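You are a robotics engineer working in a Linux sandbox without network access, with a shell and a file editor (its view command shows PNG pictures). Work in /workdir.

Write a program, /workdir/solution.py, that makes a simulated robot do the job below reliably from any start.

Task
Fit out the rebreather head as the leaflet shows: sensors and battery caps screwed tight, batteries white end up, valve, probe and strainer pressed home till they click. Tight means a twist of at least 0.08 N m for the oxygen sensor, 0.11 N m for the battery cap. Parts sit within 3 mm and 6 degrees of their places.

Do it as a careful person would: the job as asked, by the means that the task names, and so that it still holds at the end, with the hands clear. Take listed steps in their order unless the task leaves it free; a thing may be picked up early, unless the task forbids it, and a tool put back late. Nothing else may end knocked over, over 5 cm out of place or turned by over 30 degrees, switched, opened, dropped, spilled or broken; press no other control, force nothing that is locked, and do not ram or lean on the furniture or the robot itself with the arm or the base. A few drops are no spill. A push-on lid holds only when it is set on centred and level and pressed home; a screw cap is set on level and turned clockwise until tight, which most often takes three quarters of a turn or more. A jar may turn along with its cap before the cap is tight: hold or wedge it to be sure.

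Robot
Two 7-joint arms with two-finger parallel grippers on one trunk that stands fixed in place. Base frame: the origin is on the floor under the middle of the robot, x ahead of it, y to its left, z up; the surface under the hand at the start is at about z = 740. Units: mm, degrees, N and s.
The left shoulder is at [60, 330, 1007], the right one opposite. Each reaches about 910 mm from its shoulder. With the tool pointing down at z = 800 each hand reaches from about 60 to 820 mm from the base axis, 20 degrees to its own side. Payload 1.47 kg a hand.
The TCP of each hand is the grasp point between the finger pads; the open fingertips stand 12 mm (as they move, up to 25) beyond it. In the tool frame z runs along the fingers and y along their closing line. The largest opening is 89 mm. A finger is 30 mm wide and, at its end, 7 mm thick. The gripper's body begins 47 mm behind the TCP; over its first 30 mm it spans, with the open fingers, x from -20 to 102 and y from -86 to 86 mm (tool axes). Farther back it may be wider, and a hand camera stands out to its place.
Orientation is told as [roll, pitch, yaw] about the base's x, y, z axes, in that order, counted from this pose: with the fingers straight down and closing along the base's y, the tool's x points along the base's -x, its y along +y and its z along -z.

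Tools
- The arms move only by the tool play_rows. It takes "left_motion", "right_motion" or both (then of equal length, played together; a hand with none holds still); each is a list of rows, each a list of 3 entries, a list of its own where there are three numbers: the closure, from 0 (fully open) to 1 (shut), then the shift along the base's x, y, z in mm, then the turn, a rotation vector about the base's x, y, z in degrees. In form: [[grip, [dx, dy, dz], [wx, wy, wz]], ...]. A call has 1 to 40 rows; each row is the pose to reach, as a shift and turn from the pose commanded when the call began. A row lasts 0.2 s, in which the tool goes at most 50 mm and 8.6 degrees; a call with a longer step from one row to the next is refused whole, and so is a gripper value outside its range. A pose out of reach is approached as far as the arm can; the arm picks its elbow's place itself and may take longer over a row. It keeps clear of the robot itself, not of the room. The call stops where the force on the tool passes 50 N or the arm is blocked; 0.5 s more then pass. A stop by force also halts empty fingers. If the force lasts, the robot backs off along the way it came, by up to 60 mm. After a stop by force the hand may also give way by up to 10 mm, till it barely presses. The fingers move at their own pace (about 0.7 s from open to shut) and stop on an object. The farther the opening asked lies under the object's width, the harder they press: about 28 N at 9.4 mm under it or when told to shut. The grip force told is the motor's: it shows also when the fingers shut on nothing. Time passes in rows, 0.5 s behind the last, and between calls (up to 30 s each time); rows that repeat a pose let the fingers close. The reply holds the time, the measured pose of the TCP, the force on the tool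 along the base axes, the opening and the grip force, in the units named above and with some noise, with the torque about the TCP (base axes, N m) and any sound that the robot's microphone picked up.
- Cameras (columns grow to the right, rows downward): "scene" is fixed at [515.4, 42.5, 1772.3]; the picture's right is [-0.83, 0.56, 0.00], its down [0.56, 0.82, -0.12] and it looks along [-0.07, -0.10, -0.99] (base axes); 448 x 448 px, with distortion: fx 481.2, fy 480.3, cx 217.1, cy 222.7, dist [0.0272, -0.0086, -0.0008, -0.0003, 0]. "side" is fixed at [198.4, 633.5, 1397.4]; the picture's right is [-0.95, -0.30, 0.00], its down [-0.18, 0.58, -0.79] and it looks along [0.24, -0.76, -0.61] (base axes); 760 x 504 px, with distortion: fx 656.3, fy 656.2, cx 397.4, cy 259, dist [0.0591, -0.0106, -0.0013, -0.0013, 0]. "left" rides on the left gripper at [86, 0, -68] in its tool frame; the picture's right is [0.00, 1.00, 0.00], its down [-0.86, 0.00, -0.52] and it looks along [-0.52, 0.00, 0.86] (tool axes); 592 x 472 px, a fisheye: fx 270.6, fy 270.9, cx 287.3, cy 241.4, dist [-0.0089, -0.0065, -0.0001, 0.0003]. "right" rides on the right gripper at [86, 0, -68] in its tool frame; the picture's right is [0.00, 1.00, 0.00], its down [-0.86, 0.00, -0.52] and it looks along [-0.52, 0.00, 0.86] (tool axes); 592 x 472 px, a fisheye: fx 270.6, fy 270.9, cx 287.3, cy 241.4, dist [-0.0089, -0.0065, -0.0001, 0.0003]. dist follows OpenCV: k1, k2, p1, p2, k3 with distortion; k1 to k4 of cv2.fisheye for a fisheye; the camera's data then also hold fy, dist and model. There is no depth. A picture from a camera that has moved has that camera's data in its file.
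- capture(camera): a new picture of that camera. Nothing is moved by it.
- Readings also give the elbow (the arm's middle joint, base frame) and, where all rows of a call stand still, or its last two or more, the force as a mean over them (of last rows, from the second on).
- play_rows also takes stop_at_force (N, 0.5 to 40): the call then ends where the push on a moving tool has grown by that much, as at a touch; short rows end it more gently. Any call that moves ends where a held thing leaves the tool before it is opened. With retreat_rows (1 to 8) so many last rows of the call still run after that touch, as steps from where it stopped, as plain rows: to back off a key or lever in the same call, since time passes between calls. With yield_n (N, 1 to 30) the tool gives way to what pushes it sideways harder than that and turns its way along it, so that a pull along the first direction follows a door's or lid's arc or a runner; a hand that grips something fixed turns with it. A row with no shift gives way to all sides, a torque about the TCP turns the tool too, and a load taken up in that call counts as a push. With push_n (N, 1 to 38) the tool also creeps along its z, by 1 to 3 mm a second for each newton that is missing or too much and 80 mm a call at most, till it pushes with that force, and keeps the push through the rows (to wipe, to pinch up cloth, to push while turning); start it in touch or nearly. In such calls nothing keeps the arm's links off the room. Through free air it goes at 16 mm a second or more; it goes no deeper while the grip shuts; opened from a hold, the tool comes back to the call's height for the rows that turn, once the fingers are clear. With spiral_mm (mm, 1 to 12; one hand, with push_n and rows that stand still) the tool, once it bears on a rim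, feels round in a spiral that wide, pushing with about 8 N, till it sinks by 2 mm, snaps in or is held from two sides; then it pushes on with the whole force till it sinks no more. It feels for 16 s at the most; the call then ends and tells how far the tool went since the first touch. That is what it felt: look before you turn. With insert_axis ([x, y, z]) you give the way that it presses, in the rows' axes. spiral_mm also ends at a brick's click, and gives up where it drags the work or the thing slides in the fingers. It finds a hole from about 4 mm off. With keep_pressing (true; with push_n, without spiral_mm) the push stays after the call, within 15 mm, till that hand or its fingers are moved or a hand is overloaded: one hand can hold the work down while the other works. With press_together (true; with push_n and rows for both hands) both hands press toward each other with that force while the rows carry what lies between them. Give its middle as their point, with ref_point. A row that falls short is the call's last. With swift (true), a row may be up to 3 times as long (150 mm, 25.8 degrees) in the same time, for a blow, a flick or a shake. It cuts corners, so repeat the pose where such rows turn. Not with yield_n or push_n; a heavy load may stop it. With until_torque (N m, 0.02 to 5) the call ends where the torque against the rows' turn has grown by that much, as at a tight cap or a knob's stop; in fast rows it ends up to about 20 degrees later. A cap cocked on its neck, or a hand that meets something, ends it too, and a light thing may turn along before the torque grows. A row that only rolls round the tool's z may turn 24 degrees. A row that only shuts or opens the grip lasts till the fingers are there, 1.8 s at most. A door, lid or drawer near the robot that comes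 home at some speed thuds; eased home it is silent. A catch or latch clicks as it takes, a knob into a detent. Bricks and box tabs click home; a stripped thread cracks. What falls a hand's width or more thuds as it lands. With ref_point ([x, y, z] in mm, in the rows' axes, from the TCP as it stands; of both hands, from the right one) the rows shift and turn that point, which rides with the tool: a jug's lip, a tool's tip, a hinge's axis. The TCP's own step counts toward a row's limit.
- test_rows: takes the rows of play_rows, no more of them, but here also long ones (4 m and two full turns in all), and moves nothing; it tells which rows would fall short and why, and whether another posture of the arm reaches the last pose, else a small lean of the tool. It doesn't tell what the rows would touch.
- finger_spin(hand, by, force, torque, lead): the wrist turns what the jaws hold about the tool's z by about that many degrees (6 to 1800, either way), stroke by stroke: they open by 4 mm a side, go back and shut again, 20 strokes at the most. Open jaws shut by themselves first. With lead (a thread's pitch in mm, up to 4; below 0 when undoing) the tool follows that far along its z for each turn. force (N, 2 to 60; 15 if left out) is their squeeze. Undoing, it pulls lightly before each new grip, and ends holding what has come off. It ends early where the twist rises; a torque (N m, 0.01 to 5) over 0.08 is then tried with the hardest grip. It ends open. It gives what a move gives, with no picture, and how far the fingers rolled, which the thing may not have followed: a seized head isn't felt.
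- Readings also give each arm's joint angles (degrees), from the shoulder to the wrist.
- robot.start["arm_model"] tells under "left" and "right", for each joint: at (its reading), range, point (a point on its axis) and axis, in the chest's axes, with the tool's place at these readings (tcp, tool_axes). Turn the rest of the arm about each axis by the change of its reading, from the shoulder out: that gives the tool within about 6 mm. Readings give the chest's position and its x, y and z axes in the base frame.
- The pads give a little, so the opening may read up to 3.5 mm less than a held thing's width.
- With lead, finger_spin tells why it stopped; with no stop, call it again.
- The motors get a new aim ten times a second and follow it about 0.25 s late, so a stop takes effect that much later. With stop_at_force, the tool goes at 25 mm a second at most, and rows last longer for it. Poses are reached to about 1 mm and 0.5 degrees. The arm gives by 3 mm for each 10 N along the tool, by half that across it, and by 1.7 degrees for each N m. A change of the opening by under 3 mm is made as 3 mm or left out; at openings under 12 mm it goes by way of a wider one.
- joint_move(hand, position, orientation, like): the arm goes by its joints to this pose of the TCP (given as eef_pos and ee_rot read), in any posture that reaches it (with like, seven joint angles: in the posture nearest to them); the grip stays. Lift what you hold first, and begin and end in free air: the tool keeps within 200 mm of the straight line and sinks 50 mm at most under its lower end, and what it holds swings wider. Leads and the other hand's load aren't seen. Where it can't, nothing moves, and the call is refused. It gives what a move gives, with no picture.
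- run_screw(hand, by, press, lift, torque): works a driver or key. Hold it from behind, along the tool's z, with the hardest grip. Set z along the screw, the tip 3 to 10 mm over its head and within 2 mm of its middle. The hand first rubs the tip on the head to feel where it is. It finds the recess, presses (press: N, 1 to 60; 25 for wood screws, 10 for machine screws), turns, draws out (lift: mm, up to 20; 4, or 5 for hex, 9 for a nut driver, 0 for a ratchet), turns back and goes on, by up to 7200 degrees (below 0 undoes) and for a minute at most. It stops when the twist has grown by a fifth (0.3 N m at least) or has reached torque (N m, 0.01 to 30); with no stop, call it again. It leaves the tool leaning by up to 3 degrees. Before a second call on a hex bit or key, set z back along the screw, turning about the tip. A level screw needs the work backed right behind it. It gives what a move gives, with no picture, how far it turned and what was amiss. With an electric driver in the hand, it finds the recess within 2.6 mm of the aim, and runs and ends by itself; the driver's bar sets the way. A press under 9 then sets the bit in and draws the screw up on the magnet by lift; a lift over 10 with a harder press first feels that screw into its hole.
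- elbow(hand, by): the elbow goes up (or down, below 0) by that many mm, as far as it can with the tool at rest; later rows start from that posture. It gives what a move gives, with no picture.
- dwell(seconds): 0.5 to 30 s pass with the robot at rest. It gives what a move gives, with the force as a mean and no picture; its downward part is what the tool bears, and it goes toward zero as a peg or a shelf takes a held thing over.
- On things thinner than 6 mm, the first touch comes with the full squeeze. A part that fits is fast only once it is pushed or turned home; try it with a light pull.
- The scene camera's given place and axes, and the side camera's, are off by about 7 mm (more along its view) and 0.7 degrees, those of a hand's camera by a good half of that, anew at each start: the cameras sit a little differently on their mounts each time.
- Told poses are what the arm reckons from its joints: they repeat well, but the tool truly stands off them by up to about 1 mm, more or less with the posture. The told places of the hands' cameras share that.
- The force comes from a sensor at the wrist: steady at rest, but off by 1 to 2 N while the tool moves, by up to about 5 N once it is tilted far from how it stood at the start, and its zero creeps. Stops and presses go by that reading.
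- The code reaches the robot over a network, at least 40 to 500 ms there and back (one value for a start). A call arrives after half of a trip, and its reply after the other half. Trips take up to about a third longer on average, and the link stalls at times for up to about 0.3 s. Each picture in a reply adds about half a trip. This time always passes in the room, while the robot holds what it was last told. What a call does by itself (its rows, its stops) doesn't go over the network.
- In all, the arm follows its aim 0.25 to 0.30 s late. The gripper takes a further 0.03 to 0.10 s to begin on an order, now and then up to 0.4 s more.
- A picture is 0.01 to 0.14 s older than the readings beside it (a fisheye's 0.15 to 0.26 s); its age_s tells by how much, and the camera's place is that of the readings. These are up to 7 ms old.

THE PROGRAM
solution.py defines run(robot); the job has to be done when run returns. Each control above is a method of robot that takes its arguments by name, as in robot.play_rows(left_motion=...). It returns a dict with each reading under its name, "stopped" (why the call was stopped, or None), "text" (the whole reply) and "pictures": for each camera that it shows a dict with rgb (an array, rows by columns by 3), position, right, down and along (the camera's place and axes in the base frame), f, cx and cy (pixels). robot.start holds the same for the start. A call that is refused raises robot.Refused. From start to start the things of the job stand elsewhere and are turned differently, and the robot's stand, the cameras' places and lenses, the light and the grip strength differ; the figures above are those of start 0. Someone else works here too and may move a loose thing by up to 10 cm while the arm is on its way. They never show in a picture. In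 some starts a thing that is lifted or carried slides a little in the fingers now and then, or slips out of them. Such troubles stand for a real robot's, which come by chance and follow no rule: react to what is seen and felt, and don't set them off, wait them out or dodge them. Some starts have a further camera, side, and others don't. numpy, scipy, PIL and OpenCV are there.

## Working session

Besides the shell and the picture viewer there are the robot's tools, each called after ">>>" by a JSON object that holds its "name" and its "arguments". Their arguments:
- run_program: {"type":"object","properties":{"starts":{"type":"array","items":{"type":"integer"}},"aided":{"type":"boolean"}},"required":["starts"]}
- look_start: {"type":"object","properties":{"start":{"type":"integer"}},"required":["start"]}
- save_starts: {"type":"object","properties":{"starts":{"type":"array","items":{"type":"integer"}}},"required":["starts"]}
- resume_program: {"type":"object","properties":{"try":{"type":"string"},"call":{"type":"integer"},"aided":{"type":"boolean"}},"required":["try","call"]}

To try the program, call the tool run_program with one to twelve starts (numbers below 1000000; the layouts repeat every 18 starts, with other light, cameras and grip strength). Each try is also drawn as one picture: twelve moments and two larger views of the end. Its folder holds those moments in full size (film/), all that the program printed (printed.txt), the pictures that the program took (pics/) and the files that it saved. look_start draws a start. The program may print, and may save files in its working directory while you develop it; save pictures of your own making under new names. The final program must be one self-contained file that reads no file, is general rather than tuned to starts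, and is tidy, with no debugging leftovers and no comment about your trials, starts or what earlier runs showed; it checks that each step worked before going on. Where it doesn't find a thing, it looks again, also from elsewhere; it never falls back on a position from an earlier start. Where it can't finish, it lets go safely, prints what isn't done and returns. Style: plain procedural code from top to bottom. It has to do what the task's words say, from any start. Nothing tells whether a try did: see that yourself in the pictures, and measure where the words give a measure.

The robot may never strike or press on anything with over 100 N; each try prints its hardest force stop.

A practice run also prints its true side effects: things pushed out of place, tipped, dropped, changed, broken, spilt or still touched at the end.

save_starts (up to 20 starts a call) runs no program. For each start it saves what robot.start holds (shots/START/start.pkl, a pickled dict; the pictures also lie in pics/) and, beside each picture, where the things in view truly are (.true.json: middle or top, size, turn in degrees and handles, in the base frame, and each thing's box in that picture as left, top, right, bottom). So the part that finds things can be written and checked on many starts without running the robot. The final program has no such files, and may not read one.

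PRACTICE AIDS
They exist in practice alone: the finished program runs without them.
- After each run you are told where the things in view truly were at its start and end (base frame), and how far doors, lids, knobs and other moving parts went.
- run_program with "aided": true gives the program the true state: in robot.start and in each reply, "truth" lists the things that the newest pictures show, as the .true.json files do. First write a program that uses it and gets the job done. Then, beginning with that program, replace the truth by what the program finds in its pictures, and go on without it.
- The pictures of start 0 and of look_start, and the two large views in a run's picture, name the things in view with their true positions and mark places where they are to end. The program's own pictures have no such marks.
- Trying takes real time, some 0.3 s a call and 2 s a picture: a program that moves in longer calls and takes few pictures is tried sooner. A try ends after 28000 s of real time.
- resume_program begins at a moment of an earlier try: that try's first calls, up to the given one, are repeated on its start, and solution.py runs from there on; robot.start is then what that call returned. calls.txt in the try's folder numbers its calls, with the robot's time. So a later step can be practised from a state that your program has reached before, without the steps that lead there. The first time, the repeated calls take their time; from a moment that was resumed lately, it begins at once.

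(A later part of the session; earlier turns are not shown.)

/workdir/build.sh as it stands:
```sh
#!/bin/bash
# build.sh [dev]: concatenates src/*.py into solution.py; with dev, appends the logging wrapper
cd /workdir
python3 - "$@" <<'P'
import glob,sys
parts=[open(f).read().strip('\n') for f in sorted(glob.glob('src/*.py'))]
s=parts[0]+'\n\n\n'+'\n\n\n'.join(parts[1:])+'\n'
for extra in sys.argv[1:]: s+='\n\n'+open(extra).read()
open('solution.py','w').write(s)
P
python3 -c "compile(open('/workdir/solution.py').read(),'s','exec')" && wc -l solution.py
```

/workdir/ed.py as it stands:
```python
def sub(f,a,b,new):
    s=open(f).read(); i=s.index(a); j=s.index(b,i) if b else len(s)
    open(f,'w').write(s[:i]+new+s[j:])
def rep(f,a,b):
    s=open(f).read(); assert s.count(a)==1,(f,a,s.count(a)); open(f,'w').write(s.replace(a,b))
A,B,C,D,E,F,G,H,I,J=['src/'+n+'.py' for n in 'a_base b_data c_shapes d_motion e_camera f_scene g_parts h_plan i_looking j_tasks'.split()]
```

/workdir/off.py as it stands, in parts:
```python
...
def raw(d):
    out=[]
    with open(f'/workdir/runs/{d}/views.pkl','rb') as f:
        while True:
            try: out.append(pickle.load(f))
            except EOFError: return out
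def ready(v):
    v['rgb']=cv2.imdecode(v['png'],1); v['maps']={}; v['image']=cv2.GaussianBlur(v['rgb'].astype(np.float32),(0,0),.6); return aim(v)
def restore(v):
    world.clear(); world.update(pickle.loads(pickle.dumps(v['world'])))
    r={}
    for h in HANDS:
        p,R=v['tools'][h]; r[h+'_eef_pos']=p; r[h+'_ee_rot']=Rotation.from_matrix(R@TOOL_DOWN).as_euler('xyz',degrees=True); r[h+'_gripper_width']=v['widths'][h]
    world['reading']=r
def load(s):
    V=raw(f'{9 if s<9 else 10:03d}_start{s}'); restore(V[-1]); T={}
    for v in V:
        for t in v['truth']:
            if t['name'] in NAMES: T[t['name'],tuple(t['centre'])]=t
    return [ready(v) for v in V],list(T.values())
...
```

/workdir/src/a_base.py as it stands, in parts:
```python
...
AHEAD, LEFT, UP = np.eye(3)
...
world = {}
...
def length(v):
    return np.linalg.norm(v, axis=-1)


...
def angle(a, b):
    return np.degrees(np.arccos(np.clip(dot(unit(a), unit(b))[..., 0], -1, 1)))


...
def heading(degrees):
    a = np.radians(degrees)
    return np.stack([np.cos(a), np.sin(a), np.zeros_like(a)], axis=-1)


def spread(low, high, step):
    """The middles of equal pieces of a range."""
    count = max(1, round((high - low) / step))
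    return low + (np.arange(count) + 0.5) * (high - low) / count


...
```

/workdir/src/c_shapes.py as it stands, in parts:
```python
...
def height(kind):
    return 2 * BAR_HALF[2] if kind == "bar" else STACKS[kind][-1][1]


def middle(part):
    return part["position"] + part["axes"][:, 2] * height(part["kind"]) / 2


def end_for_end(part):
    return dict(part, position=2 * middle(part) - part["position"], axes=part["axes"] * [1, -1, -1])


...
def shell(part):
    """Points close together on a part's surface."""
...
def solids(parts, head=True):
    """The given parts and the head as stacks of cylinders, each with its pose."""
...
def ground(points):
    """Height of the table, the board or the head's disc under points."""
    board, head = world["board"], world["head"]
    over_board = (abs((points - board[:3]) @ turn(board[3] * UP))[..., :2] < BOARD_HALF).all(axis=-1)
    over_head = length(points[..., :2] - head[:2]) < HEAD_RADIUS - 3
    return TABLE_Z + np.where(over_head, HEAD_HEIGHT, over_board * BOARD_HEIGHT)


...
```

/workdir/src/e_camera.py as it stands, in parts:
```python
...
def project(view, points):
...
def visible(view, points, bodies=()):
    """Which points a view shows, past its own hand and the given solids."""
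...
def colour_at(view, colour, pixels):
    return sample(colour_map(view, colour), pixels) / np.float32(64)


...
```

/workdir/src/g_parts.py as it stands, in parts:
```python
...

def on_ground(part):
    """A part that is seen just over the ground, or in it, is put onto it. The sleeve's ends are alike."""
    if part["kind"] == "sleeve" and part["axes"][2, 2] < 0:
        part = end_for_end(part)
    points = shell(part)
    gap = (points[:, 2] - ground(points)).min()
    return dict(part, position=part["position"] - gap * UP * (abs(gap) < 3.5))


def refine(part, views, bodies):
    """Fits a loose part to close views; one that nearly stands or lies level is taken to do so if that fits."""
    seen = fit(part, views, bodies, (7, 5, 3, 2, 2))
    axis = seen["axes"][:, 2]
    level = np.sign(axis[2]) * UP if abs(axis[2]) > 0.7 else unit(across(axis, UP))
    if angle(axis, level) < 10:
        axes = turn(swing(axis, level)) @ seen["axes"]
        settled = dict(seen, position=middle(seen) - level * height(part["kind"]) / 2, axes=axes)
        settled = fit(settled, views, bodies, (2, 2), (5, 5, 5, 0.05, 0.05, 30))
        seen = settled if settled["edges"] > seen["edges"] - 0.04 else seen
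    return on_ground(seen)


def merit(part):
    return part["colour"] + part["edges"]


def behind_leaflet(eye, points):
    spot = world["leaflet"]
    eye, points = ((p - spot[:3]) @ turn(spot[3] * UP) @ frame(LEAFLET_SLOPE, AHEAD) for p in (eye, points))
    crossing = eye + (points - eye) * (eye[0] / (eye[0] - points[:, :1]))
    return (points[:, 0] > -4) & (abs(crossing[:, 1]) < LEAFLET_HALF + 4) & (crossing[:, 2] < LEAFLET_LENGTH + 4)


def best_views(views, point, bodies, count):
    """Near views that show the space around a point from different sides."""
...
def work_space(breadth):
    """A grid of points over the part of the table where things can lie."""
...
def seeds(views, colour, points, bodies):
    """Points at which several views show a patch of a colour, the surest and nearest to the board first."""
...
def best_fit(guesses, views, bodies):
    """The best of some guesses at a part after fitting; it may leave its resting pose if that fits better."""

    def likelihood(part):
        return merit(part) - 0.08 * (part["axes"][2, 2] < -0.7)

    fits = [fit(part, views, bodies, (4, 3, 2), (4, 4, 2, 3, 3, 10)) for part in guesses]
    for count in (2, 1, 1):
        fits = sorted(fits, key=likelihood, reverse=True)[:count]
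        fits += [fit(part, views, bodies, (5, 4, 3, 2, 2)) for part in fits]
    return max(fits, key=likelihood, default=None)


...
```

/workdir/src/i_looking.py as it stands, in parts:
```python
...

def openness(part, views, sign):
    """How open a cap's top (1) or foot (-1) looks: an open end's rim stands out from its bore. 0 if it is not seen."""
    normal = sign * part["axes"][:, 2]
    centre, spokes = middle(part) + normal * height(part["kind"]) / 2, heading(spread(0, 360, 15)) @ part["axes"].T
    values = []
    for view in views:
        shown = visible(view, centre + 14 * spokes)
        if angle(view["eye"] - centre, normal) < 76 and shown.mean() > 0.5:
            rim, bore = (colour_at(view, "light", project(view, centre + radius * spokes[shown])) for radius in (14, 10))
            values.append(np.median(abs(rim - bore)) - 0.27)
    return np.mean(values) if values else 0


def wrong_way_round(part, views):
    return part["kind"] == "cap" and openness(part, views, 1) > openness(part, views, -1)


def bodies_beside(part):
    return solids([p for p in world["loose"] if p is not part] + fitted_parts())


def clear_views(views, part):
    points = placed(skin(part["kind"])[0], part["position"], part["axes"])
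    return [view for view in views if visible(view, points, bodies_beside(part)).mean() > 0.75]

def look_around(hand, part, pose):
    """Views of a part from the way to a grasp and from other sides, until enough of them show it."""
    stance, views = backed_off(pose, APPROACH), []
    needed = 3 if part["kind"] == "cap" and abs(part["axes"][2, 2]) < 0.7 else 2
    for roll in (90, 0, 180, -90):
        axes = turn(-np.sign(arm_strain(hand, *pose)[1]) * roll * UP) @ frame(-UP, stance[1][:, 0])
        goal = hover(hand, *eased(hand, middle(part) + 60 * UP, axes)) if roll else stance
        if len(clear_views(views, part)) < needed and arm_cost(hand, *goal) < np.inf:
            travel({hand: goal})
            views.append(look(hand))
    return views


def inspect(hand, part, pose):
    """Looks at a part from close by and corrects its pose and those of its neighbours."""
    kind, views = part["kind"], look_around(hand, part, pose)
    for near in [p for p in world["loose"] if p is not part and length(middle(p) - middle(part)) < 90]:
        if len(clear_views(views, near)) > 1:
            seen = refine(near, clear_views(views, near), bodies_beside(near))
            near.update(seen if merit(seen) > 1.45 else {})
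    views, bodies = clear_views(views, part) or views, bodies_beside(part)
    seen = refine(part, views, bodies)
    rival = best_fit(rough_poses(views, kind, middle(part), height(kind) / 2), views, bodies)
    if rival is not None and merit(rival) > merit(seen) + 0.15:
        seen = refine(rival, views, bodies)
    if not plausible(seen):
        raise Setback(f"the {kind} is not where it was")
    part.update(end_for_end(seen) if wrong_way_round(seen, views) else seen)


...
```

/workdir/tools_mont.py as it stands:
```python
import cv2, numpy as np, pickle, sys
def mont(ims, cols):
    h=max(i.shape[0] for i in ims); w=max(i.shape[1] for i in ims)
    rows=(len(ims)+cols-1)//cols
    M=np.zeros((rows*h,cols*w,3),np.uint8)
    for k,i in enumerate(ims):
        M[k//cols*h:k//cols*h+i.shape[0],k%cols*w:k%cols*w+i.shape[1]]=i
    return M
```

View /workdir/v/a.png

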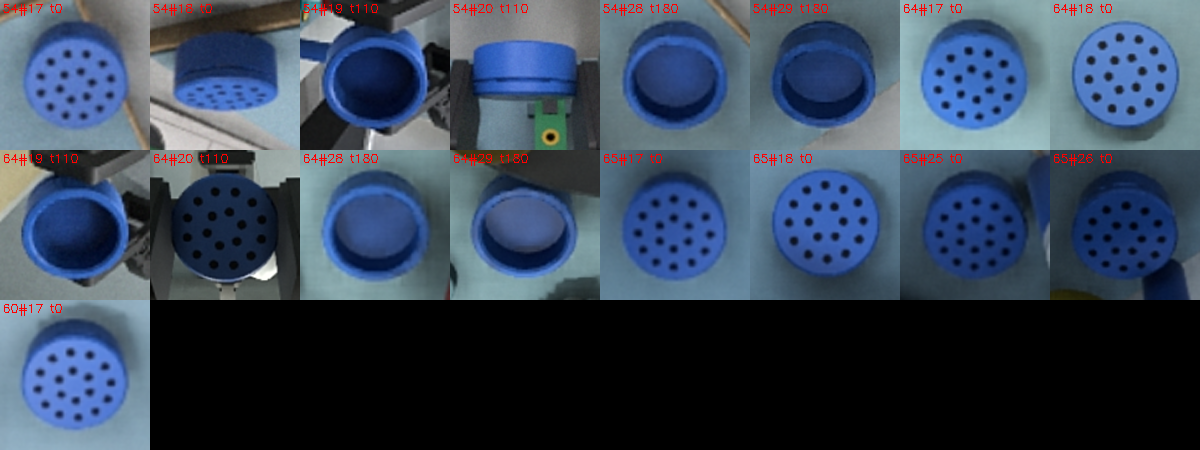

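```bash
cd /workdir && cat > u47.py <<'P'
exec(open('/workdir/off.py').read())
C=pickle.load(open('strainers.pkl','rb')); ims=[]
for d,i,st,p,t,v in C:
    v['rgb']=cv2.imdecode(v['png'],1); v['maps']={}; v['image']=cv2.GaussianBlur(v['rgb'].astype(np.float32),(0,0),.6)
    for sign in(-1,1):
        n=sign*p['axes'][:,2]; c=middle(p)+n*8.5; a=angle(v['eye']-c,n)
        if a>76: continue
        ang=spread(0,360,5); spokes=heading(ang)@p['axes'].T
        ok=visible(v,c+14*spokes)
        if ok.mean()<.5: continue
        r=[]
        for rad in(12,13,14):
            x=colour_at(v,'light',project(v,c+rad*spokes))
            dd=abs(x-(np.roll(x,3)+np.roll(x,-3))/2)[ok]
            r.append((abs(np.mean(((x-x[ok].mean())*np.exp(12j*np.radians(ang)))[ok])),np.mean(dd),np.median(dd)))
        print(d,i,st[-1],'t%d'%t['tilt'],sign,'a%d'%a,'%.2f'%ok.mean(),np.round(np.array(r).T,2).tolist())
P
python3 u47.py
```

```text
019_start54 17 inspect t0 1 a29 1.00 [[0.12, 0.19, 0.14], [0.31, 0.5, 0.37], [0.31, 0.46, 0.33]]
019_start54 18 inspect t0 1 a73 1.00 [[0.05, 0.07, 0.06], [0.14, 0.19, 0.16], [0.12, 0.17, 0.16]]
019_start54 19 hand_over t110 1 a30 1.00 [[0.0, 0.0, 0.01], [0.05, 0.06, 0.09], [0.04, 0.05, 0.08]]
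019_start54 28 inspect t180 1 a25 1.00 [[0.01, 0.01, 0.01], [0.06, 0.05, 0.06], [0.04, 0.03, 0.04]]
019_start54 29 inspect t180 1 a34 1.00 [[0.0, 0.02, 0.01], [0.07, 0.07, 0.08], [0.02, 0.03, 0.05]]
019_start64 17 inspect t0 1 a25 1.00 [[0.17, 0.27, 0.16], [0.44, 0.72, 0.44], [0.45, 0.7, 0.43]]
019_start64 18 inspect t0 1 a6 1.00 [[0.18, 0.27, 0.18], [0.48, 0.72, 0.48], [0.53, 0.82, 0.52]]
019_start64 19 hand_over t110 1 a31 1.00 [[0.01, 0.01, 0.01], [0.06, 0.05, 0.08], [0.05, 0.04, 0.06]]
019_start64 20 hand_over t110 -1 a7 1.00 [[0.16, 0.26, 0.2], [0.44, 0.74, 0.55], [0.36, 0.88, 0.57]]
019_start64 28 inspect t180 1 a25 1.00 [[0.0, 0.0, 0.0], [0.05, 0.06, 0.06], [0.03, 0.04, 0.05]]
019_start64 29 inspect t180 1 a33 1.00 [[0.01, 0.02, 0.01], [0.08, 0.09, 0.1], [0.02, 0.03, 0.05]]
019_start65 17 inspect t0 1 a20 1.00 [[0.15, 0.23, 0.15], [0.36, 0.58, 0.38], [0.45, 0.74, 0.45]]
019_start65 18 inspect t0 1 a7 1.00 [[0.15, 0.25, 0.17], [0.42, 0.7, 0.47], [0.32, 0.7, 0.36]]
019_start65 25 inspect t0 1 a25 1.00 [[0.15, 0.25, 0.16], [0.4, 0.65, 0.41], [0.43, 0.75, 0.45]]
019_start65 26 inspect t0 1 a30 1.00 [[0.16, 0.25, 0.16], [0.47, 0.71, 0.45], [0.4, 0.74, 0.38]]
019_start60 17 inspect t0 1 a29 1.00 [[0.12, 0.22, 0.16], [0.32, 0.56, 0.42], [0.33, 0.57, 0.41]]
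017_start144 98 set_in t0 1 a39 1.00 [[0.03, 0.03, 0.08], [0.31, 0.42, 0.42], [0.19, 0.41, 0.3]]
017_start144 99 set_in t0 1 a48 1.00 [[0.13, 0.27, 0.25], [0.35, 0.72, 0.66], [0.32, 0.87, 0.8]]
017_start19 98 set_in t1 1 a36 1.00 [[0.14, 0.21, 0.15], [0.44, 0.63, 0.42], [0.29, 0.7, 0.32]]
017_start19 99 set_in t1 1 a36 1.00 [[0.16, 0.23, 0.16], [0.45, 0.66, 0.44], [0.31, 0.8, 0.37]]
017_start25 66 hand_over t0 1 a28 1.00 [[0.17, 0.25, 0.16], [0.46, 0.68, 0.43], [0.44, 0.87, 0.4]]
017_start25 104 set_in t0 1 a57 1.00 [[0.09, 0.11, 0.09], [0.38, 0.43, 0.32], [0.23, 0.43, 0.26]]
017_start25 105 set_in t0 1 a57 1.00 [[0.11, 0.13, 0.1], [0.39, 0.45, 0.31], [0.25, 0.48, 0.31]]
017_start27 68 hand_over t31 1 a66 1.00 [[0.08, 0.09, 0.07], [0.29, 0.31, 0.24], [0.26, 0.34, 0.2]]
017_start32 96 set_in t0 1 a47 1.00 [[0.12, 0.25, 0.23], [0.3, 0.67, 0.61], [0.3, 0.74, 0.68]]
017_start32 97 set_in t0 1 a47 1.00 [[0.12, 0.25, 0.23], [0.3, 0.67, 0.62], [0.28, 0.78, 0.7]]
017_start37 115 set_in t0 1 a46 1.00 [[0.13, 0.17, 0.12], [0.42, 0.55, 0.37], [0.27, 0.56, 0.35]]
017_start37 116 set_in t0 1 a46 1.00 [[0.14, 0.19, 0.13], [0.41, 0.57, 0.39], [0.3, 0.6, 0.36]]
017_start39 130 set_in t1 1 a40 1.00 [[0.02, 0.04, 0.08], [0.28, 0.36, 0.34], [0.18, 0.36, 0.23]]
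017_start39 131 set_in t1 1 a48 1.00 [[0.1, 0.21, 0.2], [0.25, 0.55, 0.52], [0.25, 0.66, 0.59]]
017_start43 58 hand_over t0 1 a25 1.00 [[0.17, 0.26, 0.16], [0.47, 0.69, 0.41], [0.45, 0.86, 0.38]]
017_start43 96 set_in t0 1 a55 1.00 [[0.11, 0.15, 0.12], [0.36, 0.48, 0.34], [0.27, 0.54, 0.3]]
017_start43 97 set_in t0 1 a55 1.00 [[0.13, 0.18, 0.13], [0.36, 0.5, 0.35], [0.33, 0.6, 0.35]]
017_start50 96 set_in t0 1 a47 1.00 [[0.12, 0.25, 0.22], [0.32, 0.69, 0.6], [0.29, 0.75, 0.64]]
017_start50 97 set_in t0 1 a47 1.00 [[0.11, 0.25, 0.23], [0.3, 0.68, 0.64], [0.25, 0.73, 0.69]]
018_start58 96 set_in t0 1 a47 1.00 [[0.12, 0.19, 0.14], [0.4, 0.57, 0.43], [0.32, 0.68, 0.4]]
018_start58 97 set_in t0 1 a50 1.00 [[0.14, 0.24, 0.22], [0.36, 0.67, 0.57], [0.34, 0.75, 0.55]]
018_start59 100 set_in t2 1 a22 1.00 [[0.18, 0.28, 0.19], [0.5, 0.77, 0.51], [0.45, 0.86, 0.4]]
018_start59 101 set_in t2 1 a23 1.00 [[0.17, 0.27, 0.2], [0.49, 0.78, 0.53], [0.42, 0.84, 0.43]]
018_start60 38 set_in t0 1 a35 1.00 [[0.14, 0.22, 0.14], [0.38, 0.59, 0.38], [0.34, 0.64, 0.35]]
018_start60 122 set_in t0 1 a47 1.00 [[0.15, 0.21, 0.15], [0.42, 0.62, 0.41], [0.3, 0.71, 0.33]]
018_start60 123 set_in t0 1 a50 1.00 [[0.12, 0.24, 0.22], [0.32, 0.66, 0.6], [0.29, 0.73, 0.64]]
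018_start62 104 set_in t0 1 a48 1.00 [[0.1, 0.22, 0.2], [0.25, 0.57, 0.52], [0.25, 0.6, 0.55]]
018_start62 105 set_in t0 1 a48 1.00 [[0.1, 0.22, 0.2], [0.26, 0.58, 0.51], [0.25, 0.61, 0.54]]
018_start63 109 set_in t1 1 a57 1.00 [[0.14, 0.21, 0.15], [0.38, 0.58, 0.41], [0.38, 0.7, 0.41]]
018_start63 110 set_in t1 1 a59 1.00 [[0.12, 0.22, 0.18], [0.33, 0.61, 0.5], [0.29, 0.62, 0.48]]
018_start64 19 hand_over t0 1 a53 1.00 [[0.13, 0.17, 0.12], [0.4, 0.52, 0.37], [0.33, 0.57, 0.3]]
018_start64 27 hand_over t0 1 a53 1.00 [[0.14, 0.19, 0.12], [0.41, 0.54, 0.35], [0.32, 0.57, 0.32]]
018_start64 38 set_in t0 1 a28 1.00 [[0.17, 0.28, 0.21], [0.42, 0.73, 0.53], [0.45, 0.88, 0.59]]
018_start64 43 set_in t0 1 a20 0.60 [[0.13, 0.25, 0.21], [0.36, 0.7, 0.57], [0.3, 0.75, 0.58]]
018_start64 51 hand_over t0 1 a46 1.00 [[0.14, 0.26, 0.2], [0.37, 0.66, 0.52], [0.36, 0.7, 0.54]]
018_start64 60 hand_over t0 1 a46 1.00 [[0.13, 0.25, 0.2], [0.33, 0.65, 0.54], [0.3, 0.68, 0.56]]
018_start64 101 set_in t0 1 a48 1.00 [[0.16, 0.22, 0.15], [0.5, 0.68, 0.44], [0.39, 0.73, 0.41]]
018_start64 102 set_in t0 1 a51 1.00 [[0.15, 0.26, 0.23], [0.39, 0.72, 0.59], [0.34, 0.83, 0.65]]
018_start65 49 hand_over t0 1 a50 1.00 [[0.14, 0.19, 0.13], [0.41, 0.54, 0.35], [0.3, 0.66, 0.3]]
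018_start65 96 set_in t0 1 a47 1.00 [[0.13, 0.25, 0.23], [0.32, 0.67, 0.59], [0.29, 0.79, 0.66]]
018_start65 97 set_in t0 1 a47 1.00 [[0.13, 0.25, 0.23], [0.33, 0.67, 0.59], [0.3, 0.78, 0.65]]
018_start67 96 set_in t1 1 a36 1.00 [[0.1, 0.19, 0.15], [0.31, 0.56, 0.44], [0.21, 0.53, 0.39]]
018_start67 97 set_in t1 1 a35 1.00 [[0.11, 0.18, 0.15], [0.33, 0.54, 0.42], [0.24, 0.54, 0.37]]
018_start70 98 set_in t0 1 a47 1.00 [[0.12, 0.24, 0.22], [0.32, 0.66, 0.59], [0.28, 0.7, 0.6]]
018_start70 99 set_in t0 1 a48 1.00 [[0.11, 0.24, 0.22], [0.29, 0.65, 0.59], [0.26, 0.68, 0.64]]
```

```bash
cd /workdir && python3 - <<'P'
from ed import *
sub(G,'def on_ground(part):','def refine(','''def gap_under(part):
    points = shell(part)
    return (points[:, 2] - ground(points)).min()


def on_ground(part):
    """A part that is seen just over the ground, or in it, is put onto it. The sleeve's ends are alike."""
    if part["kind"] == "sleeve" and part["axes"][2, 2] < 0:
        part = end_for_end(part)
    gap = gap_under(part)
    return dict(part, position=part["position"] - gap * UP * (abs(gap) < 3.5))


''')
rep(G,'''    return part["colour"] + part["edges"]

''','''    return part["colour"] + part["edges"]


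def likelihood(part):
    """The merit of a fit, less a doubt if the part is upside down or off the ground."""
    afloat = np.clip(abs(gap_under(part)) / 5 - 0.8, 0, 1) * (part["kind"] != "bar")
    return merit(part) - 0.08 * (part["axes"][2, 2] < -0.7) - 0.15 * afloat

''')
rep(G,'''better."""

    def likelihood(part):
        return merit(part) - 0.08 * (part["axes"][2, 2] < -0.7)

''','''better."""
''')
sub(I,'def openness(','def bodies_beside','''def openness(part, views, sign):
    """How open the top (1) or the foot (-1) of a cap or of the strainer looks; 0 if it is not seen.

    At a cap's open end the rim stands out from the bore; the strainer's lacks the ring of holes.
    """
    normal = sign * part["axes"][:, 2]
    centre, spokes = middle(part) + normal * height(part["kind"]) / 2, heading(spread(0, 360, 5)) @ part["axes"].T
    values = []
    for view in views:
        shown = visible(view, centre + 14 * spokes)
        if angle(view["eye"] - centre, normal) < 76 and shown.mean() > 0.5:
            rim, holes, bore = (colour_at(view, "light", project(view, centre + r * spokes)) for r in (14, 13, 10))
            if part["kind"] == "cap":
                values.append(np.median(abs(rim - bore)[shown]) - 0.27)
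            else:
                values.append(0.15 - np.mean(abs(holes - (np.roll(holes, 3) + np.roll(holes, -3)) / 2)[shown]))
    return np.mean(values) if values else 0


def wrong_way_round(part, views):
    return part["kind"] in ("cap", "strainer") and openness(part, views, 1) > openness(part, views, -1)


''')
rep(I,'merit(rival) > merit(seen) + 0.15','likelihood(rival) > likelihood(seen) + 0.15')
rep(I,'''needed = 3 if part["kind"] == "cap" and''','''needed = 3 if part["kind"] in ("cap", "strainer") and''')
P
grep -n "find_loose\|look\|battery" runs/019_start59/log.txt | cut -c1-170 | head -70; cat u30.py
```

```text
4:   4.0   look l #0
5:   4.0   look r #1
8:  12.4   look l #2
11:  25.0   look l #3
13:  28.8   look l #4
15:  32.7   look l #5
17:  36.5   look l #6
21:  46.9   look r #7
23:  50.8   look r #8
25:  54.6   look r #9
27:  58.4   look r #10
32:  68.3   look l #11
33:  68.3   look r #12
36:  72.2   look l #13
37:  72.2   look r #14
40:  76.4   look l #15
41:  76.4   look r #16
45:  76.4   < find_loose_parts cpu 28.8 
55:            battery c[ 433.  -201.5  750.1] a[-1.0, 0.05, 0.0] e0.86 c0.88 err [ 1.  -0.5  1.1] tilt 89.9/90
56:            battery c[ 479.1 -109.3  783.6] a[0.01, 0.01, 1.0] e0.88 c0.85 err [ 0.1 -0.3  0.6] tilt 0.6/0
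63: 114.3    look l #17
65: 119.4    look l #18
66: 119.4   < inspect cpu 1.0 battery c[ 479.4 -108.8  783.5] a[-0.0, -0.0, 1.0] e0.82 c0.93 err [0.4 0.2 0.5] tilt 0.0/0
76: 141.9   look l #19
77: 141.9   look r #20
86: 155.2  look r #21
92: 165.1  > survey ['left battery']
97: 175.0   look l #22
98: 175.0   look r #23
101: 178.9   look l #24
102: 178.9   look r #25
105: 182.9   look l #26
106: 182.9   look r #27
108: 182.9   < seen_in_place cpu 0.5 ('left battery', np.False_)
109: 182.9   < find_loose_parts cpu 13.9 
118:            battery c[ 432.2 -201.4  750. ] a[-1.0, 0.05, 0.0] e0.80 c0.84 err [ 0.2 -0.4  1. ] tilt 89.8/90
119:            battery c[ 493.7 -131.1  794.3] a[0.01, 0.01, 1.0] e0.76 c0.84 err [-0.3 -0.1 11.3] tilt 0.9/180
122: 182.9  > fill ['left battery']
127: 207.2     look r #28
129: 211.6     look r #29
130: 211.6    < inspect cpu 0.7 battery c[ 494.  -130.7  793.4] a[0.0, 0.0, 1.0] e0.70 c0.87 err [ 0.   0.3 10.4] tilt 0.0/180
138: 222.6    ! close_on the right hand missed the battery
139: 222.6   ! pick the right hand missed the battery
140: 222.6  ! fill the right hand missed the battery
141: 222.6  > survey ['left battery']
146: 232.5   look l #30
147: 232.5   look r #31
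150: 236.5   look l #32
151: 236.5   look r #33
154: 240.5   look l #34
155: 240.5   look r #35
157: 240.5   < seen_in_place cpu 0.4 ('left battery', np.False_)
158: 240.5   < find_loose_parts cpu 12.3 
167:            battery c[ 433.  -201.2  750.5] a[-1.0, 0.05, 0.01] e0.81 c0.87 err [ 1.  -0.2  1.5] tilt 89.3/90
168:            battery c[ 548.5 -139.3  760.5] a[-0.67, 0.74, 0.02] e0.80 c0.81 err [ 0.5 -1.3  0.5] tilt 89.0/90
171: 240.5  > fill ['left battery']
176: 264.4     look l #36
178: 269.2     look l #37
179: 269.2    < inspect cpu 0.6 battery c[ 433.  -201.   750.5] a[-1.0, 0.05, -0.0] e0.82 c0.94 err [ 1.  -0.   1.5] tilt 90.0/90
189: 288.9    look l #38
190: 288.9    look r #39
199: 298.3   > set_in ['right', 'left battery']
202: 304.6    look r #40
206: 307.3    look r #41
213: 319.7   look r #42
215: 319.7   < seen_in_place cpu 0.1 ('left battery', np.True_)
216: 319.7  > fill ['right battery']
218: 319.7   > rearrange ['battery']
222: 332.0      look l #43
224: 336.5      look l #44
"""regression of find_loose_parts on all recorded surveys"""
import os; os.environ['OMP_NUM_THREADS']=os.environ['OPENBLAS_NUM_THREADS']='1'
exec(open('/workdir/off.py').read())
from multiprocessing import Pool
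def one(d):
    V=raw(d); out=''
    groups=[]; cur=[]
    for i,v in enumerate(V):
        if 'get_bearings' in v['stack'] or 'survey' in v['stack']: cur.append(i)
        elif cur: groups.append((cur,i)); cur=[]
    if cur: groups.append((cur[:10],cur[-1]))
    for g,i in groups[:3]:
        restore(V[i]); old=world['loose']; world['loose']=[]; world['held']={}
        vs=[ready(V[k]) for k in (g if g[0]==0 else g[:6])]; T=[t for k in g for t in V[k]['truth']]; t0=time.time()
        find_loose_parts(vs)
        miss=[k for k in GRIPS if missing(k)>0]
        if miss: find_loose_parts([ready(V[k]) for k in g[:10]] if g[0] else vs,850)
        bad=[]
        for p in world['loose']:
            ts=[t for t in T if NAMES.get(t['name'])==p['kind']]; t=min(ts,key=lambda t:length(middle(p)-t['centre']))
            e=length(middle(p)-t['centre'])
            if e>4 or abs(angle(p['axes'][:,2],UP)-t['tilt'])>10: bad.append((p['kind'],round(e,1),round(angle(p['axes'][:,2],UP)),t['tilt'],round(merit(p),2)))
        out+='%s #%d n=%d %.0fs first-missing %s still %s bad %s\n'%(d,g[0],len(world['loose']),time.time()-t0,miss,[k for k in GRIPS if missing(k)>0],bad)
    return out
with Pool(2) as P:
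    for x in P.imap(one,[os.path.basename(d) for d in sorted(glob.glob(sys.argv[1])) if not d.endswith('53')]): print(x.replace('np.float64',''),end='',flush=True)
```

```bash
cd /workdir && time timeout 570 python3 u30.py 'runs/01[89]_*'
```

```text
018_start56 #0 n=13 25s first-missing [] still [] bad []
018_start57 #0 n=13 24s first-missing [] still [] bad []
018_start57 #57 n=8 10s first-missing [] still [] bad []
018_start57 #77 n=8 10s first-missing [] still [] bad []
018_start58 #0 n=13 21s first-missing [] still [] bad []
018_start59 #0 n=13 20s first-missing [] still [] bad []
018_start60 #0 n=13 19s first-missing [] still [] bad []
018_start60 #62 n=7 8s first-missing [] still [] bad []
018_start60 #94 n=3 4s first-missing [] still [] bad []
018_start62 #0 n=13 19s first-missing [] still [] bad []
018_start62 #67 n=6 8s first-missing [] still [] bad []
018_start63 #0 n=13 23s first-missing [] still [] bad []
018_start64 #0 n=13 18s first-missing [] still [] bad []
018_start65 #0 n=13 20s first-missing [] still [] bad []
018_start67 #0 n=13 18s first-missing [] still [] bad []
018_start70 #0 n=13 22s first-missing [] still [] bad []
018_start71 #0 n=13 21s first-missing [] still [] bad []
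018_start71 #95 n=4 4s first-missing [] still [] bad [('cap', (0.8), 1, 180, (1.69))]
018_start71 #111 n=4 4s first-missing [] still [] bad [('cap', (1.0), 1, 180, (1.74))]
019_start54 #0 n=13 20s first-missing [] still [] bad []
019_start54 #22 n=13 15s first-missing [] still [] bad [('strainer', (1.2), 2, 180, (1.88))]
019_start56 #0 n=13 19s first-missing [] still [] bad []
019_start56 #22 n=13 15s first-missing [] still [] bad [('cap', (1.3), 2, 180, (1.66))]
019_start59 #0 n=13 19s first-missing [] still [] bad []
019_start59 #22 n=12 17s first-missing ['sensor'] still ['sensor'] bad []
019_start59 #30 n=12 14s first-missing ['sensor'] still ['sensor'] bad []
019_start60 #0 n=13 19s first-missing [] still [] bad []
019_start62 #0 n=13 18s first-missing [] still [] bad []
019_start64 #0 n=13 18s first-missing [] still [] bad []
019_start64 #22 n=13 15s first-missing [] still [] bad [('strainer', (1.1), 2, 180, (1.74))]
019_start65 #0 n=13 19s first-missing [] still [] bad []
019_start65 #19 n=13 12s first-missing [] still [] bad []
019_start67 #0 n=13 17s first-missing [] still [] bad []
019_start67 #22 n=13 14s first-missing [] still [] bad [('cap', (2.0), 2, 180, (1.65))]
real	4m53.279s
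user	8m55.944s
sys	0m5.305s
```

```bash
cd /workdir && sed -n '45,58p;109,121p' runs/019_start59/log.txt | cut -c1-150; cat > u48.py <<'P'
exec(open('/workdir/off.py').read())
V=raw('019_start59')
for i in (15,22,23,24,25,26,27): print(i,[(t['centre'],t['tilt']) for t in V[i]['truth'] if t['name']=='oxygen sensor'])
cv2.imwrite('v/a.png',np.vstack([np.hstack([ready(V[i])['rgb'][:,:,::-1] for i in r]) for r in((22,24,26),(23,25,27))]))
P
python3 u48.py
```

```text
  76.4   < find_loose_parts cpu 28.8 
            bar c[589.7 115.2 768. ] a[-0.0, 0.0, 1.0] e0.94 c0.81 err [-0.3  0.2 -1. ] tilt 0.3/0
            sleeve c[700.8  62.3 769. ] a[0.0, -0.0, 1.0] e0.95 c0.90 err [-0.2  0.3  0. ] tilt 0.1/0
            cap c[496.6  -1.2 765.5] a[-0.02, 0.02, 1.0] e0.92 c0.87 err [-0.4 -0.2  0.5] tilt 1.8/0
            cap c[ 656.5 -204.6  765.3] a[-0.02, -0.0, 1.0] e0.82 c0.89 err [ 0.5 -0.6  0.3] tilt 1.2/0
            probe c[ 717.7 -257.5  758.4] a[0.7, 0.72, 0.0] e0.78 c0.88 err [0.7 0.5 0.4] tilt 89.8/90
            sensor c[506.  -59.4 765.6] a[-0.18, -0.98, 0.0] e0.86 c0.77 err [-0.   0.6 -0.4] tilt 89.8/90
            sensor c[474.9 114.1 765.7] a[-0.0, 1.0, -0.01] e0.82 c0.68 err [-0.1 -0.9 -0.3] tilt 90.8/90
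            sensor c[891.1 175.5 756. ] a[-0.01, 1.0, 0.09] e0.70 c0.68 err [0.1 0.5 1. ] tilt 85.0/90
            strainer c[ 749.8 -363.7  754.2] a[0.23, -0.23, 0.95] e0.94 c0.98 err [-0.2 -0.7  0.2] tilt 19.0/20
            battery c[ 433.  -201.5  750.1] a[-1.0, 0.05, 0.0] e0.86 c0.88 err [ 1.  -0.5  1.1] tilt 89.9/90
            battery c[ 479.1 -109.3  783.6] a[0.01, 0.01, 1.0] e0.88 c0.85 err [ 0.1 -0.3  0.6] tilt 0.6/0
            valve c[ 598.2 -232.8  763.4] a[0.99, -0.16, 0.01] e0.85 c0.76 err [ 0.2 -0.8 -0.6] tilt 89.2/90
            tube c[674.8 160.6 791.1] a[0.0, -0.0, 1.0] e0.84 c0.79 err [-0.2  0.6  0.1] tilt 0.2/0
 182.9   < find_loose_parts cpu 13.9 
            bar c[589.4 115.1 767.9] a[0.04, -0.0, 1.0] e0.94 c0.80 err [-0.6  0.1 -1.1] tilt 2.3/0
            sleeve c[700.7  62.2 769.2] a[0.0, -0.0, 1.0] e0.95 c0.88 err [-0.3  0.2  0.2] tilt 0.4/0
            cap c[496.4  -1.4 765.3] a[-0.01, 0.02, 1.0] e0.95 c0.85 err [-0.6 -0.4  0.3] tilt 1.2/0
            cap c[ 655.5 -204.   765.6] a[0.0, 0.04, 1.0] e0.84 c0.87 err [-0.5 -0.   0.6] tilt 2.2/0
            probe c[ 716.9 -257.9  759. ] a[0.69, 0.72, -0.03] e0.79 c0.84 err [-0.1  0.1  1. ] tilt 91.9/90
            sensor c[505.6 -59.3 765.7] a[-0.19, -0.98, 0.0] e0.83 c0.68 err [-0.4  0.7 -0.3] tilt 89.8/90
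            sensor c[474.1 114.6 765.7] a[0.01, 1.0, 0.0] e0.80 c0.66 err [-0.9 -0.4 -0.3] tilt 89.8/90
            strainer c[ 749.5 -363.3  754.4] a[0.23, -0.24, 0.94] e0.95 c0.98 err [-0.5 -0.3  0.4] tilt 19.7/20
            battery c[ 432.2 -201.4  750. ] a[-1.0, 0.05, 0.0] e0.80 c0.84 err [ 0.2 -0.4  1. ] tilt 89.8/90
            battery c[ 493.7 -131.1  794.3] a[0.01, 0.01, 1.0] e0.76 c0.84 err [-0.3 -0.1 11.3] tilt 0.9/180
            valve c[ 597.6 -232.5  763.4] a[0.99, -0.17, 0.02] e0.88 c0.75 err [-0.4 -0.5 -0.6] tilt 88.6/90
            tube c[674.7 160.3 791. ] a[0.0, -0.0, 1.0] e0.85 c0.79 err [-0.3  0.3  0. ] tilt 0.0/0
15 [([891.0, 175.0, 755.0], 90), ([475.0, 115.0, 766.0], 90), ([506.0, -60.0, 766.0], 90)]
22 [([891.0, 175.0, 755.0], 90), ([475.0, 115.0, 766.0], 90), ([506.0, -60.0, 766.0], 90)]
23 [([891.0, 175.0, 755.0], 90), ([475.0, 115.0, 766.0], 90), ([506.0, -60.0, 766.0], 90)]
24 [([891.0, 175.0, 755.0], 90), ([475.0, 115.0, 766.0], 90), ([506.0, -60.0, 766.0], 90)]
25 [([891.0, 175.0, 755.0], 90), ([475.0, 115.0, 766.0], 90), ([506.0, -60.0, 766.0], 90)]
26 [([891.0, 175.0, 755.0], 90), ([475.0, 115.0, 766.0], 90), ([506.0, -60.0, 766.0], 90)]
27 [([891.0, 175.0, 755.0], 90), ([475.0, 115.0, 766.0], 90), ([506.0, -60.0, 766.0], 90)]Traceback (most recent call last):
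  File "/workdir/u48.py", line 4, in <module>
    cv2.imwrite('v/a.png',np.vstack([np.hstack([ready(V[i])['rgb'][:,:,::-1] for i in r]) for r in((22,24,26),(23,25,27))]))
                                                ~~~~~^^^^^^
  File "<string>", line 14, in ready
  File "/workdir/src/e_camera.py", line 7, in aim
    offset, tilt = world["mount"][view["hand"]]
                   ~~~~~^^^^^^^^^
KeyError: 'mount'
```

View /workdir/v/a.png

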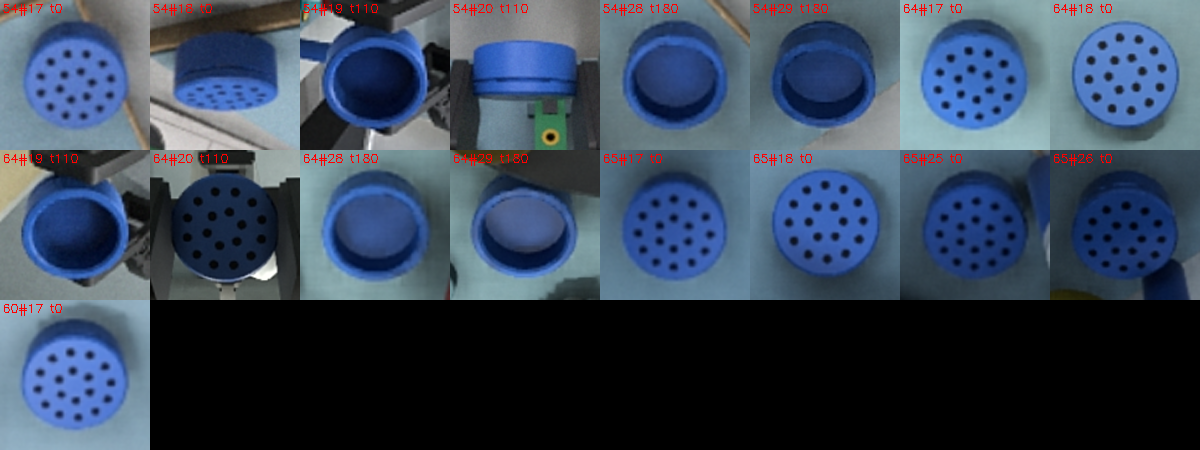

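```bash
cd /workdir && cat > u48.py <<'P'
exec(open('/workdir/off.py').read())
V=raw('019_start59'); restore(V[28]); vs=[ready(V[i]) for i in range(22,28)]
c=np.array([891.,175,755]); print(world['head'],world['leaflet'],world['board'])
for v in vs: print(v['eye'],project(v,c),visible(v,c+36*heading(spread(0,360,45))),behind_leaflet(v['eye'],c[None]))
print(len(best_views(vs,c,[],4)))
pts=work_space(480); print(length(pts-c).min())
print(np.array(seeds(vs,'teal',pts,solids([]))))
cv2.imwrite('v/a.png',np.vstack([np.hstack([vs[i]['rgb'][:,:,::-1] for i in r]) for r in((0,2,4),(1,3,5))]))
P
python3 u48.py
```

```text
[629.9 -79.7 740.2   0.1] [ 792.4 -103.2  740.     8.5] [604.6 -80.4 740.    0. ]
[ 582.5   49.  1060.2] [101.7  23.1] [False False False  True  True False False False] [False]
[ 580.4 -207.7 1061.6] [102.9 -42.8] [False False False False False False False False] [ True]
[ 742.4   90.1 1060.8] [175.6  65.6] [ True  True  True  True  True  True  True  True] [False]
[ 741.8 -248.4 1061.8] [39.2 64.5] [False False False False False False False False] [ True]
[ 652.6  259.9 1061.2] [331.8 -26.5] [False False False False False False False False] [False]
[ 650.7 -418.1 1061.9] [-14.3 124.1] [False False False False False False False False] [ True]
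1
1.4108087193407814
[[504.6 -70.4 779. ]
 [479.6 124.6 779. ]
 [879.6 179.6 784. ]
 [904.6 194.6 745. ]]
```

View /workdir/v/a.png

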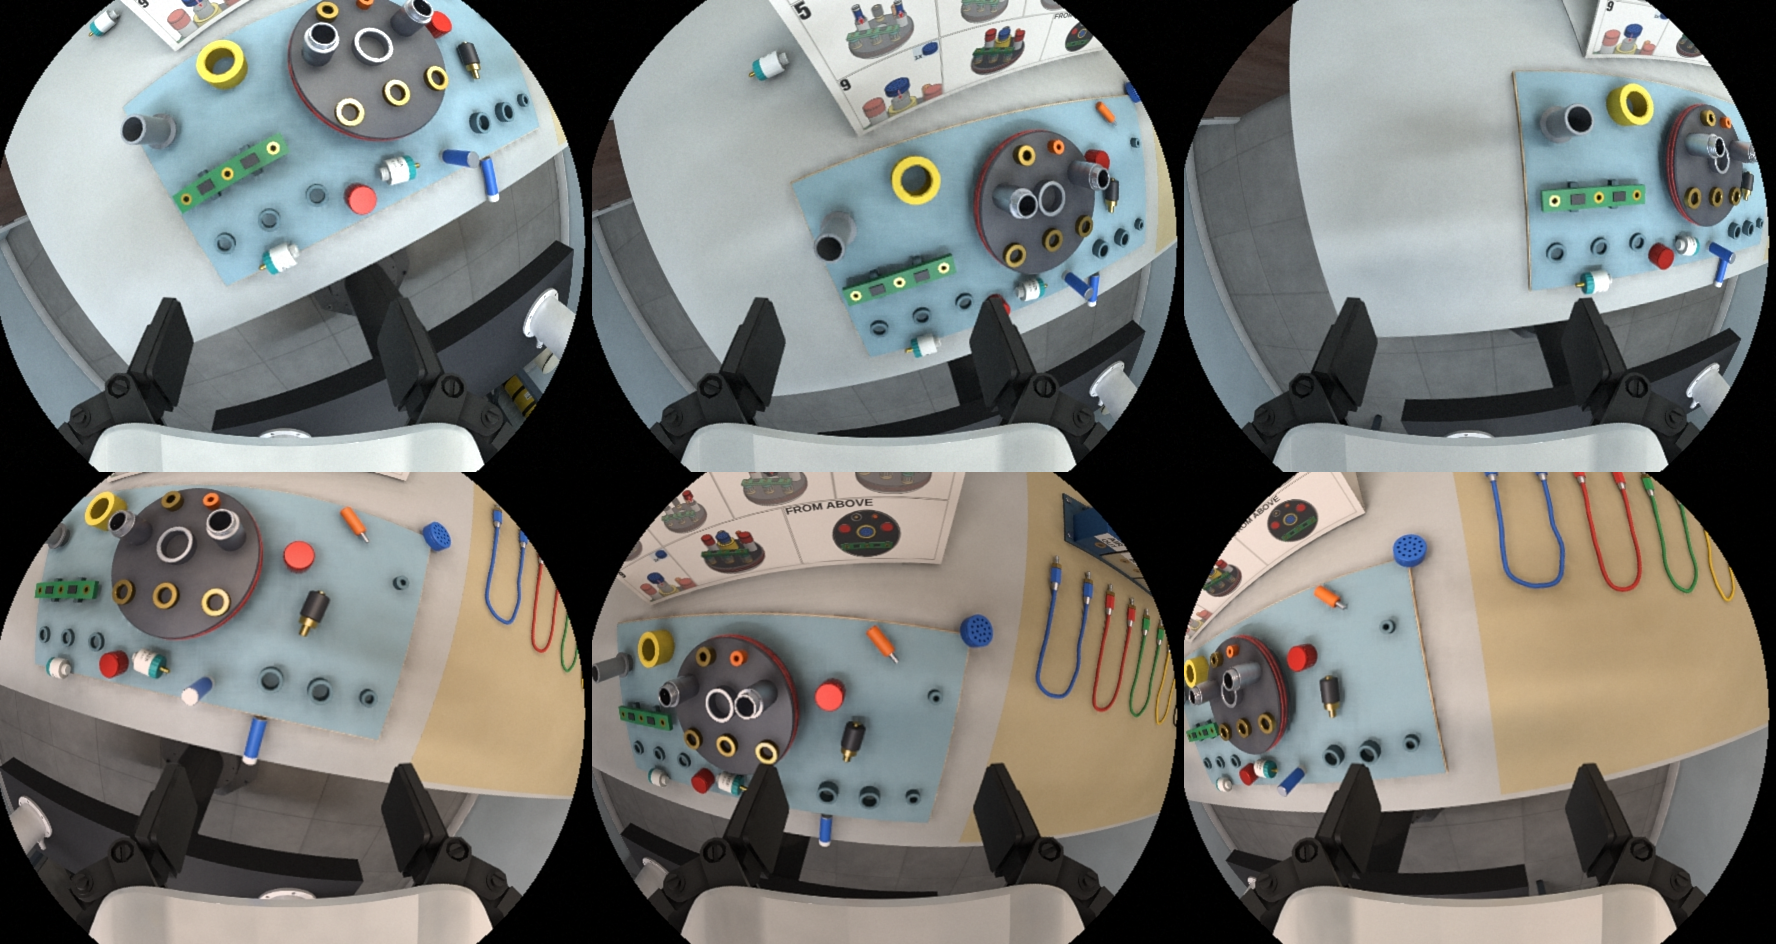

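```bash
cd /workdir && ./build.sh devwrap.py && timeout 500 python3 mt.py "[3,201]" 2>&1 | tail -8
```

```text
2092 solution.py
3 sim 1034 cpu 51: rearrange ['valve']; put_down ['left']; rearrange ['probe']; put_down ['right']; 
     ('reach', 'right', ('pick', 'make_way', 'travel')) [433.0, 177.0, 77.0]
201 sim 495 cpu 27: 
     ('reach', 'right', ('pick', 'inspect', 'look_around', 'travel')) [433.0, 177.0, 77.0]
     ('reach', 'left', ('hand_over', 'travel')) [466.0, 88.0, 17.0]
```

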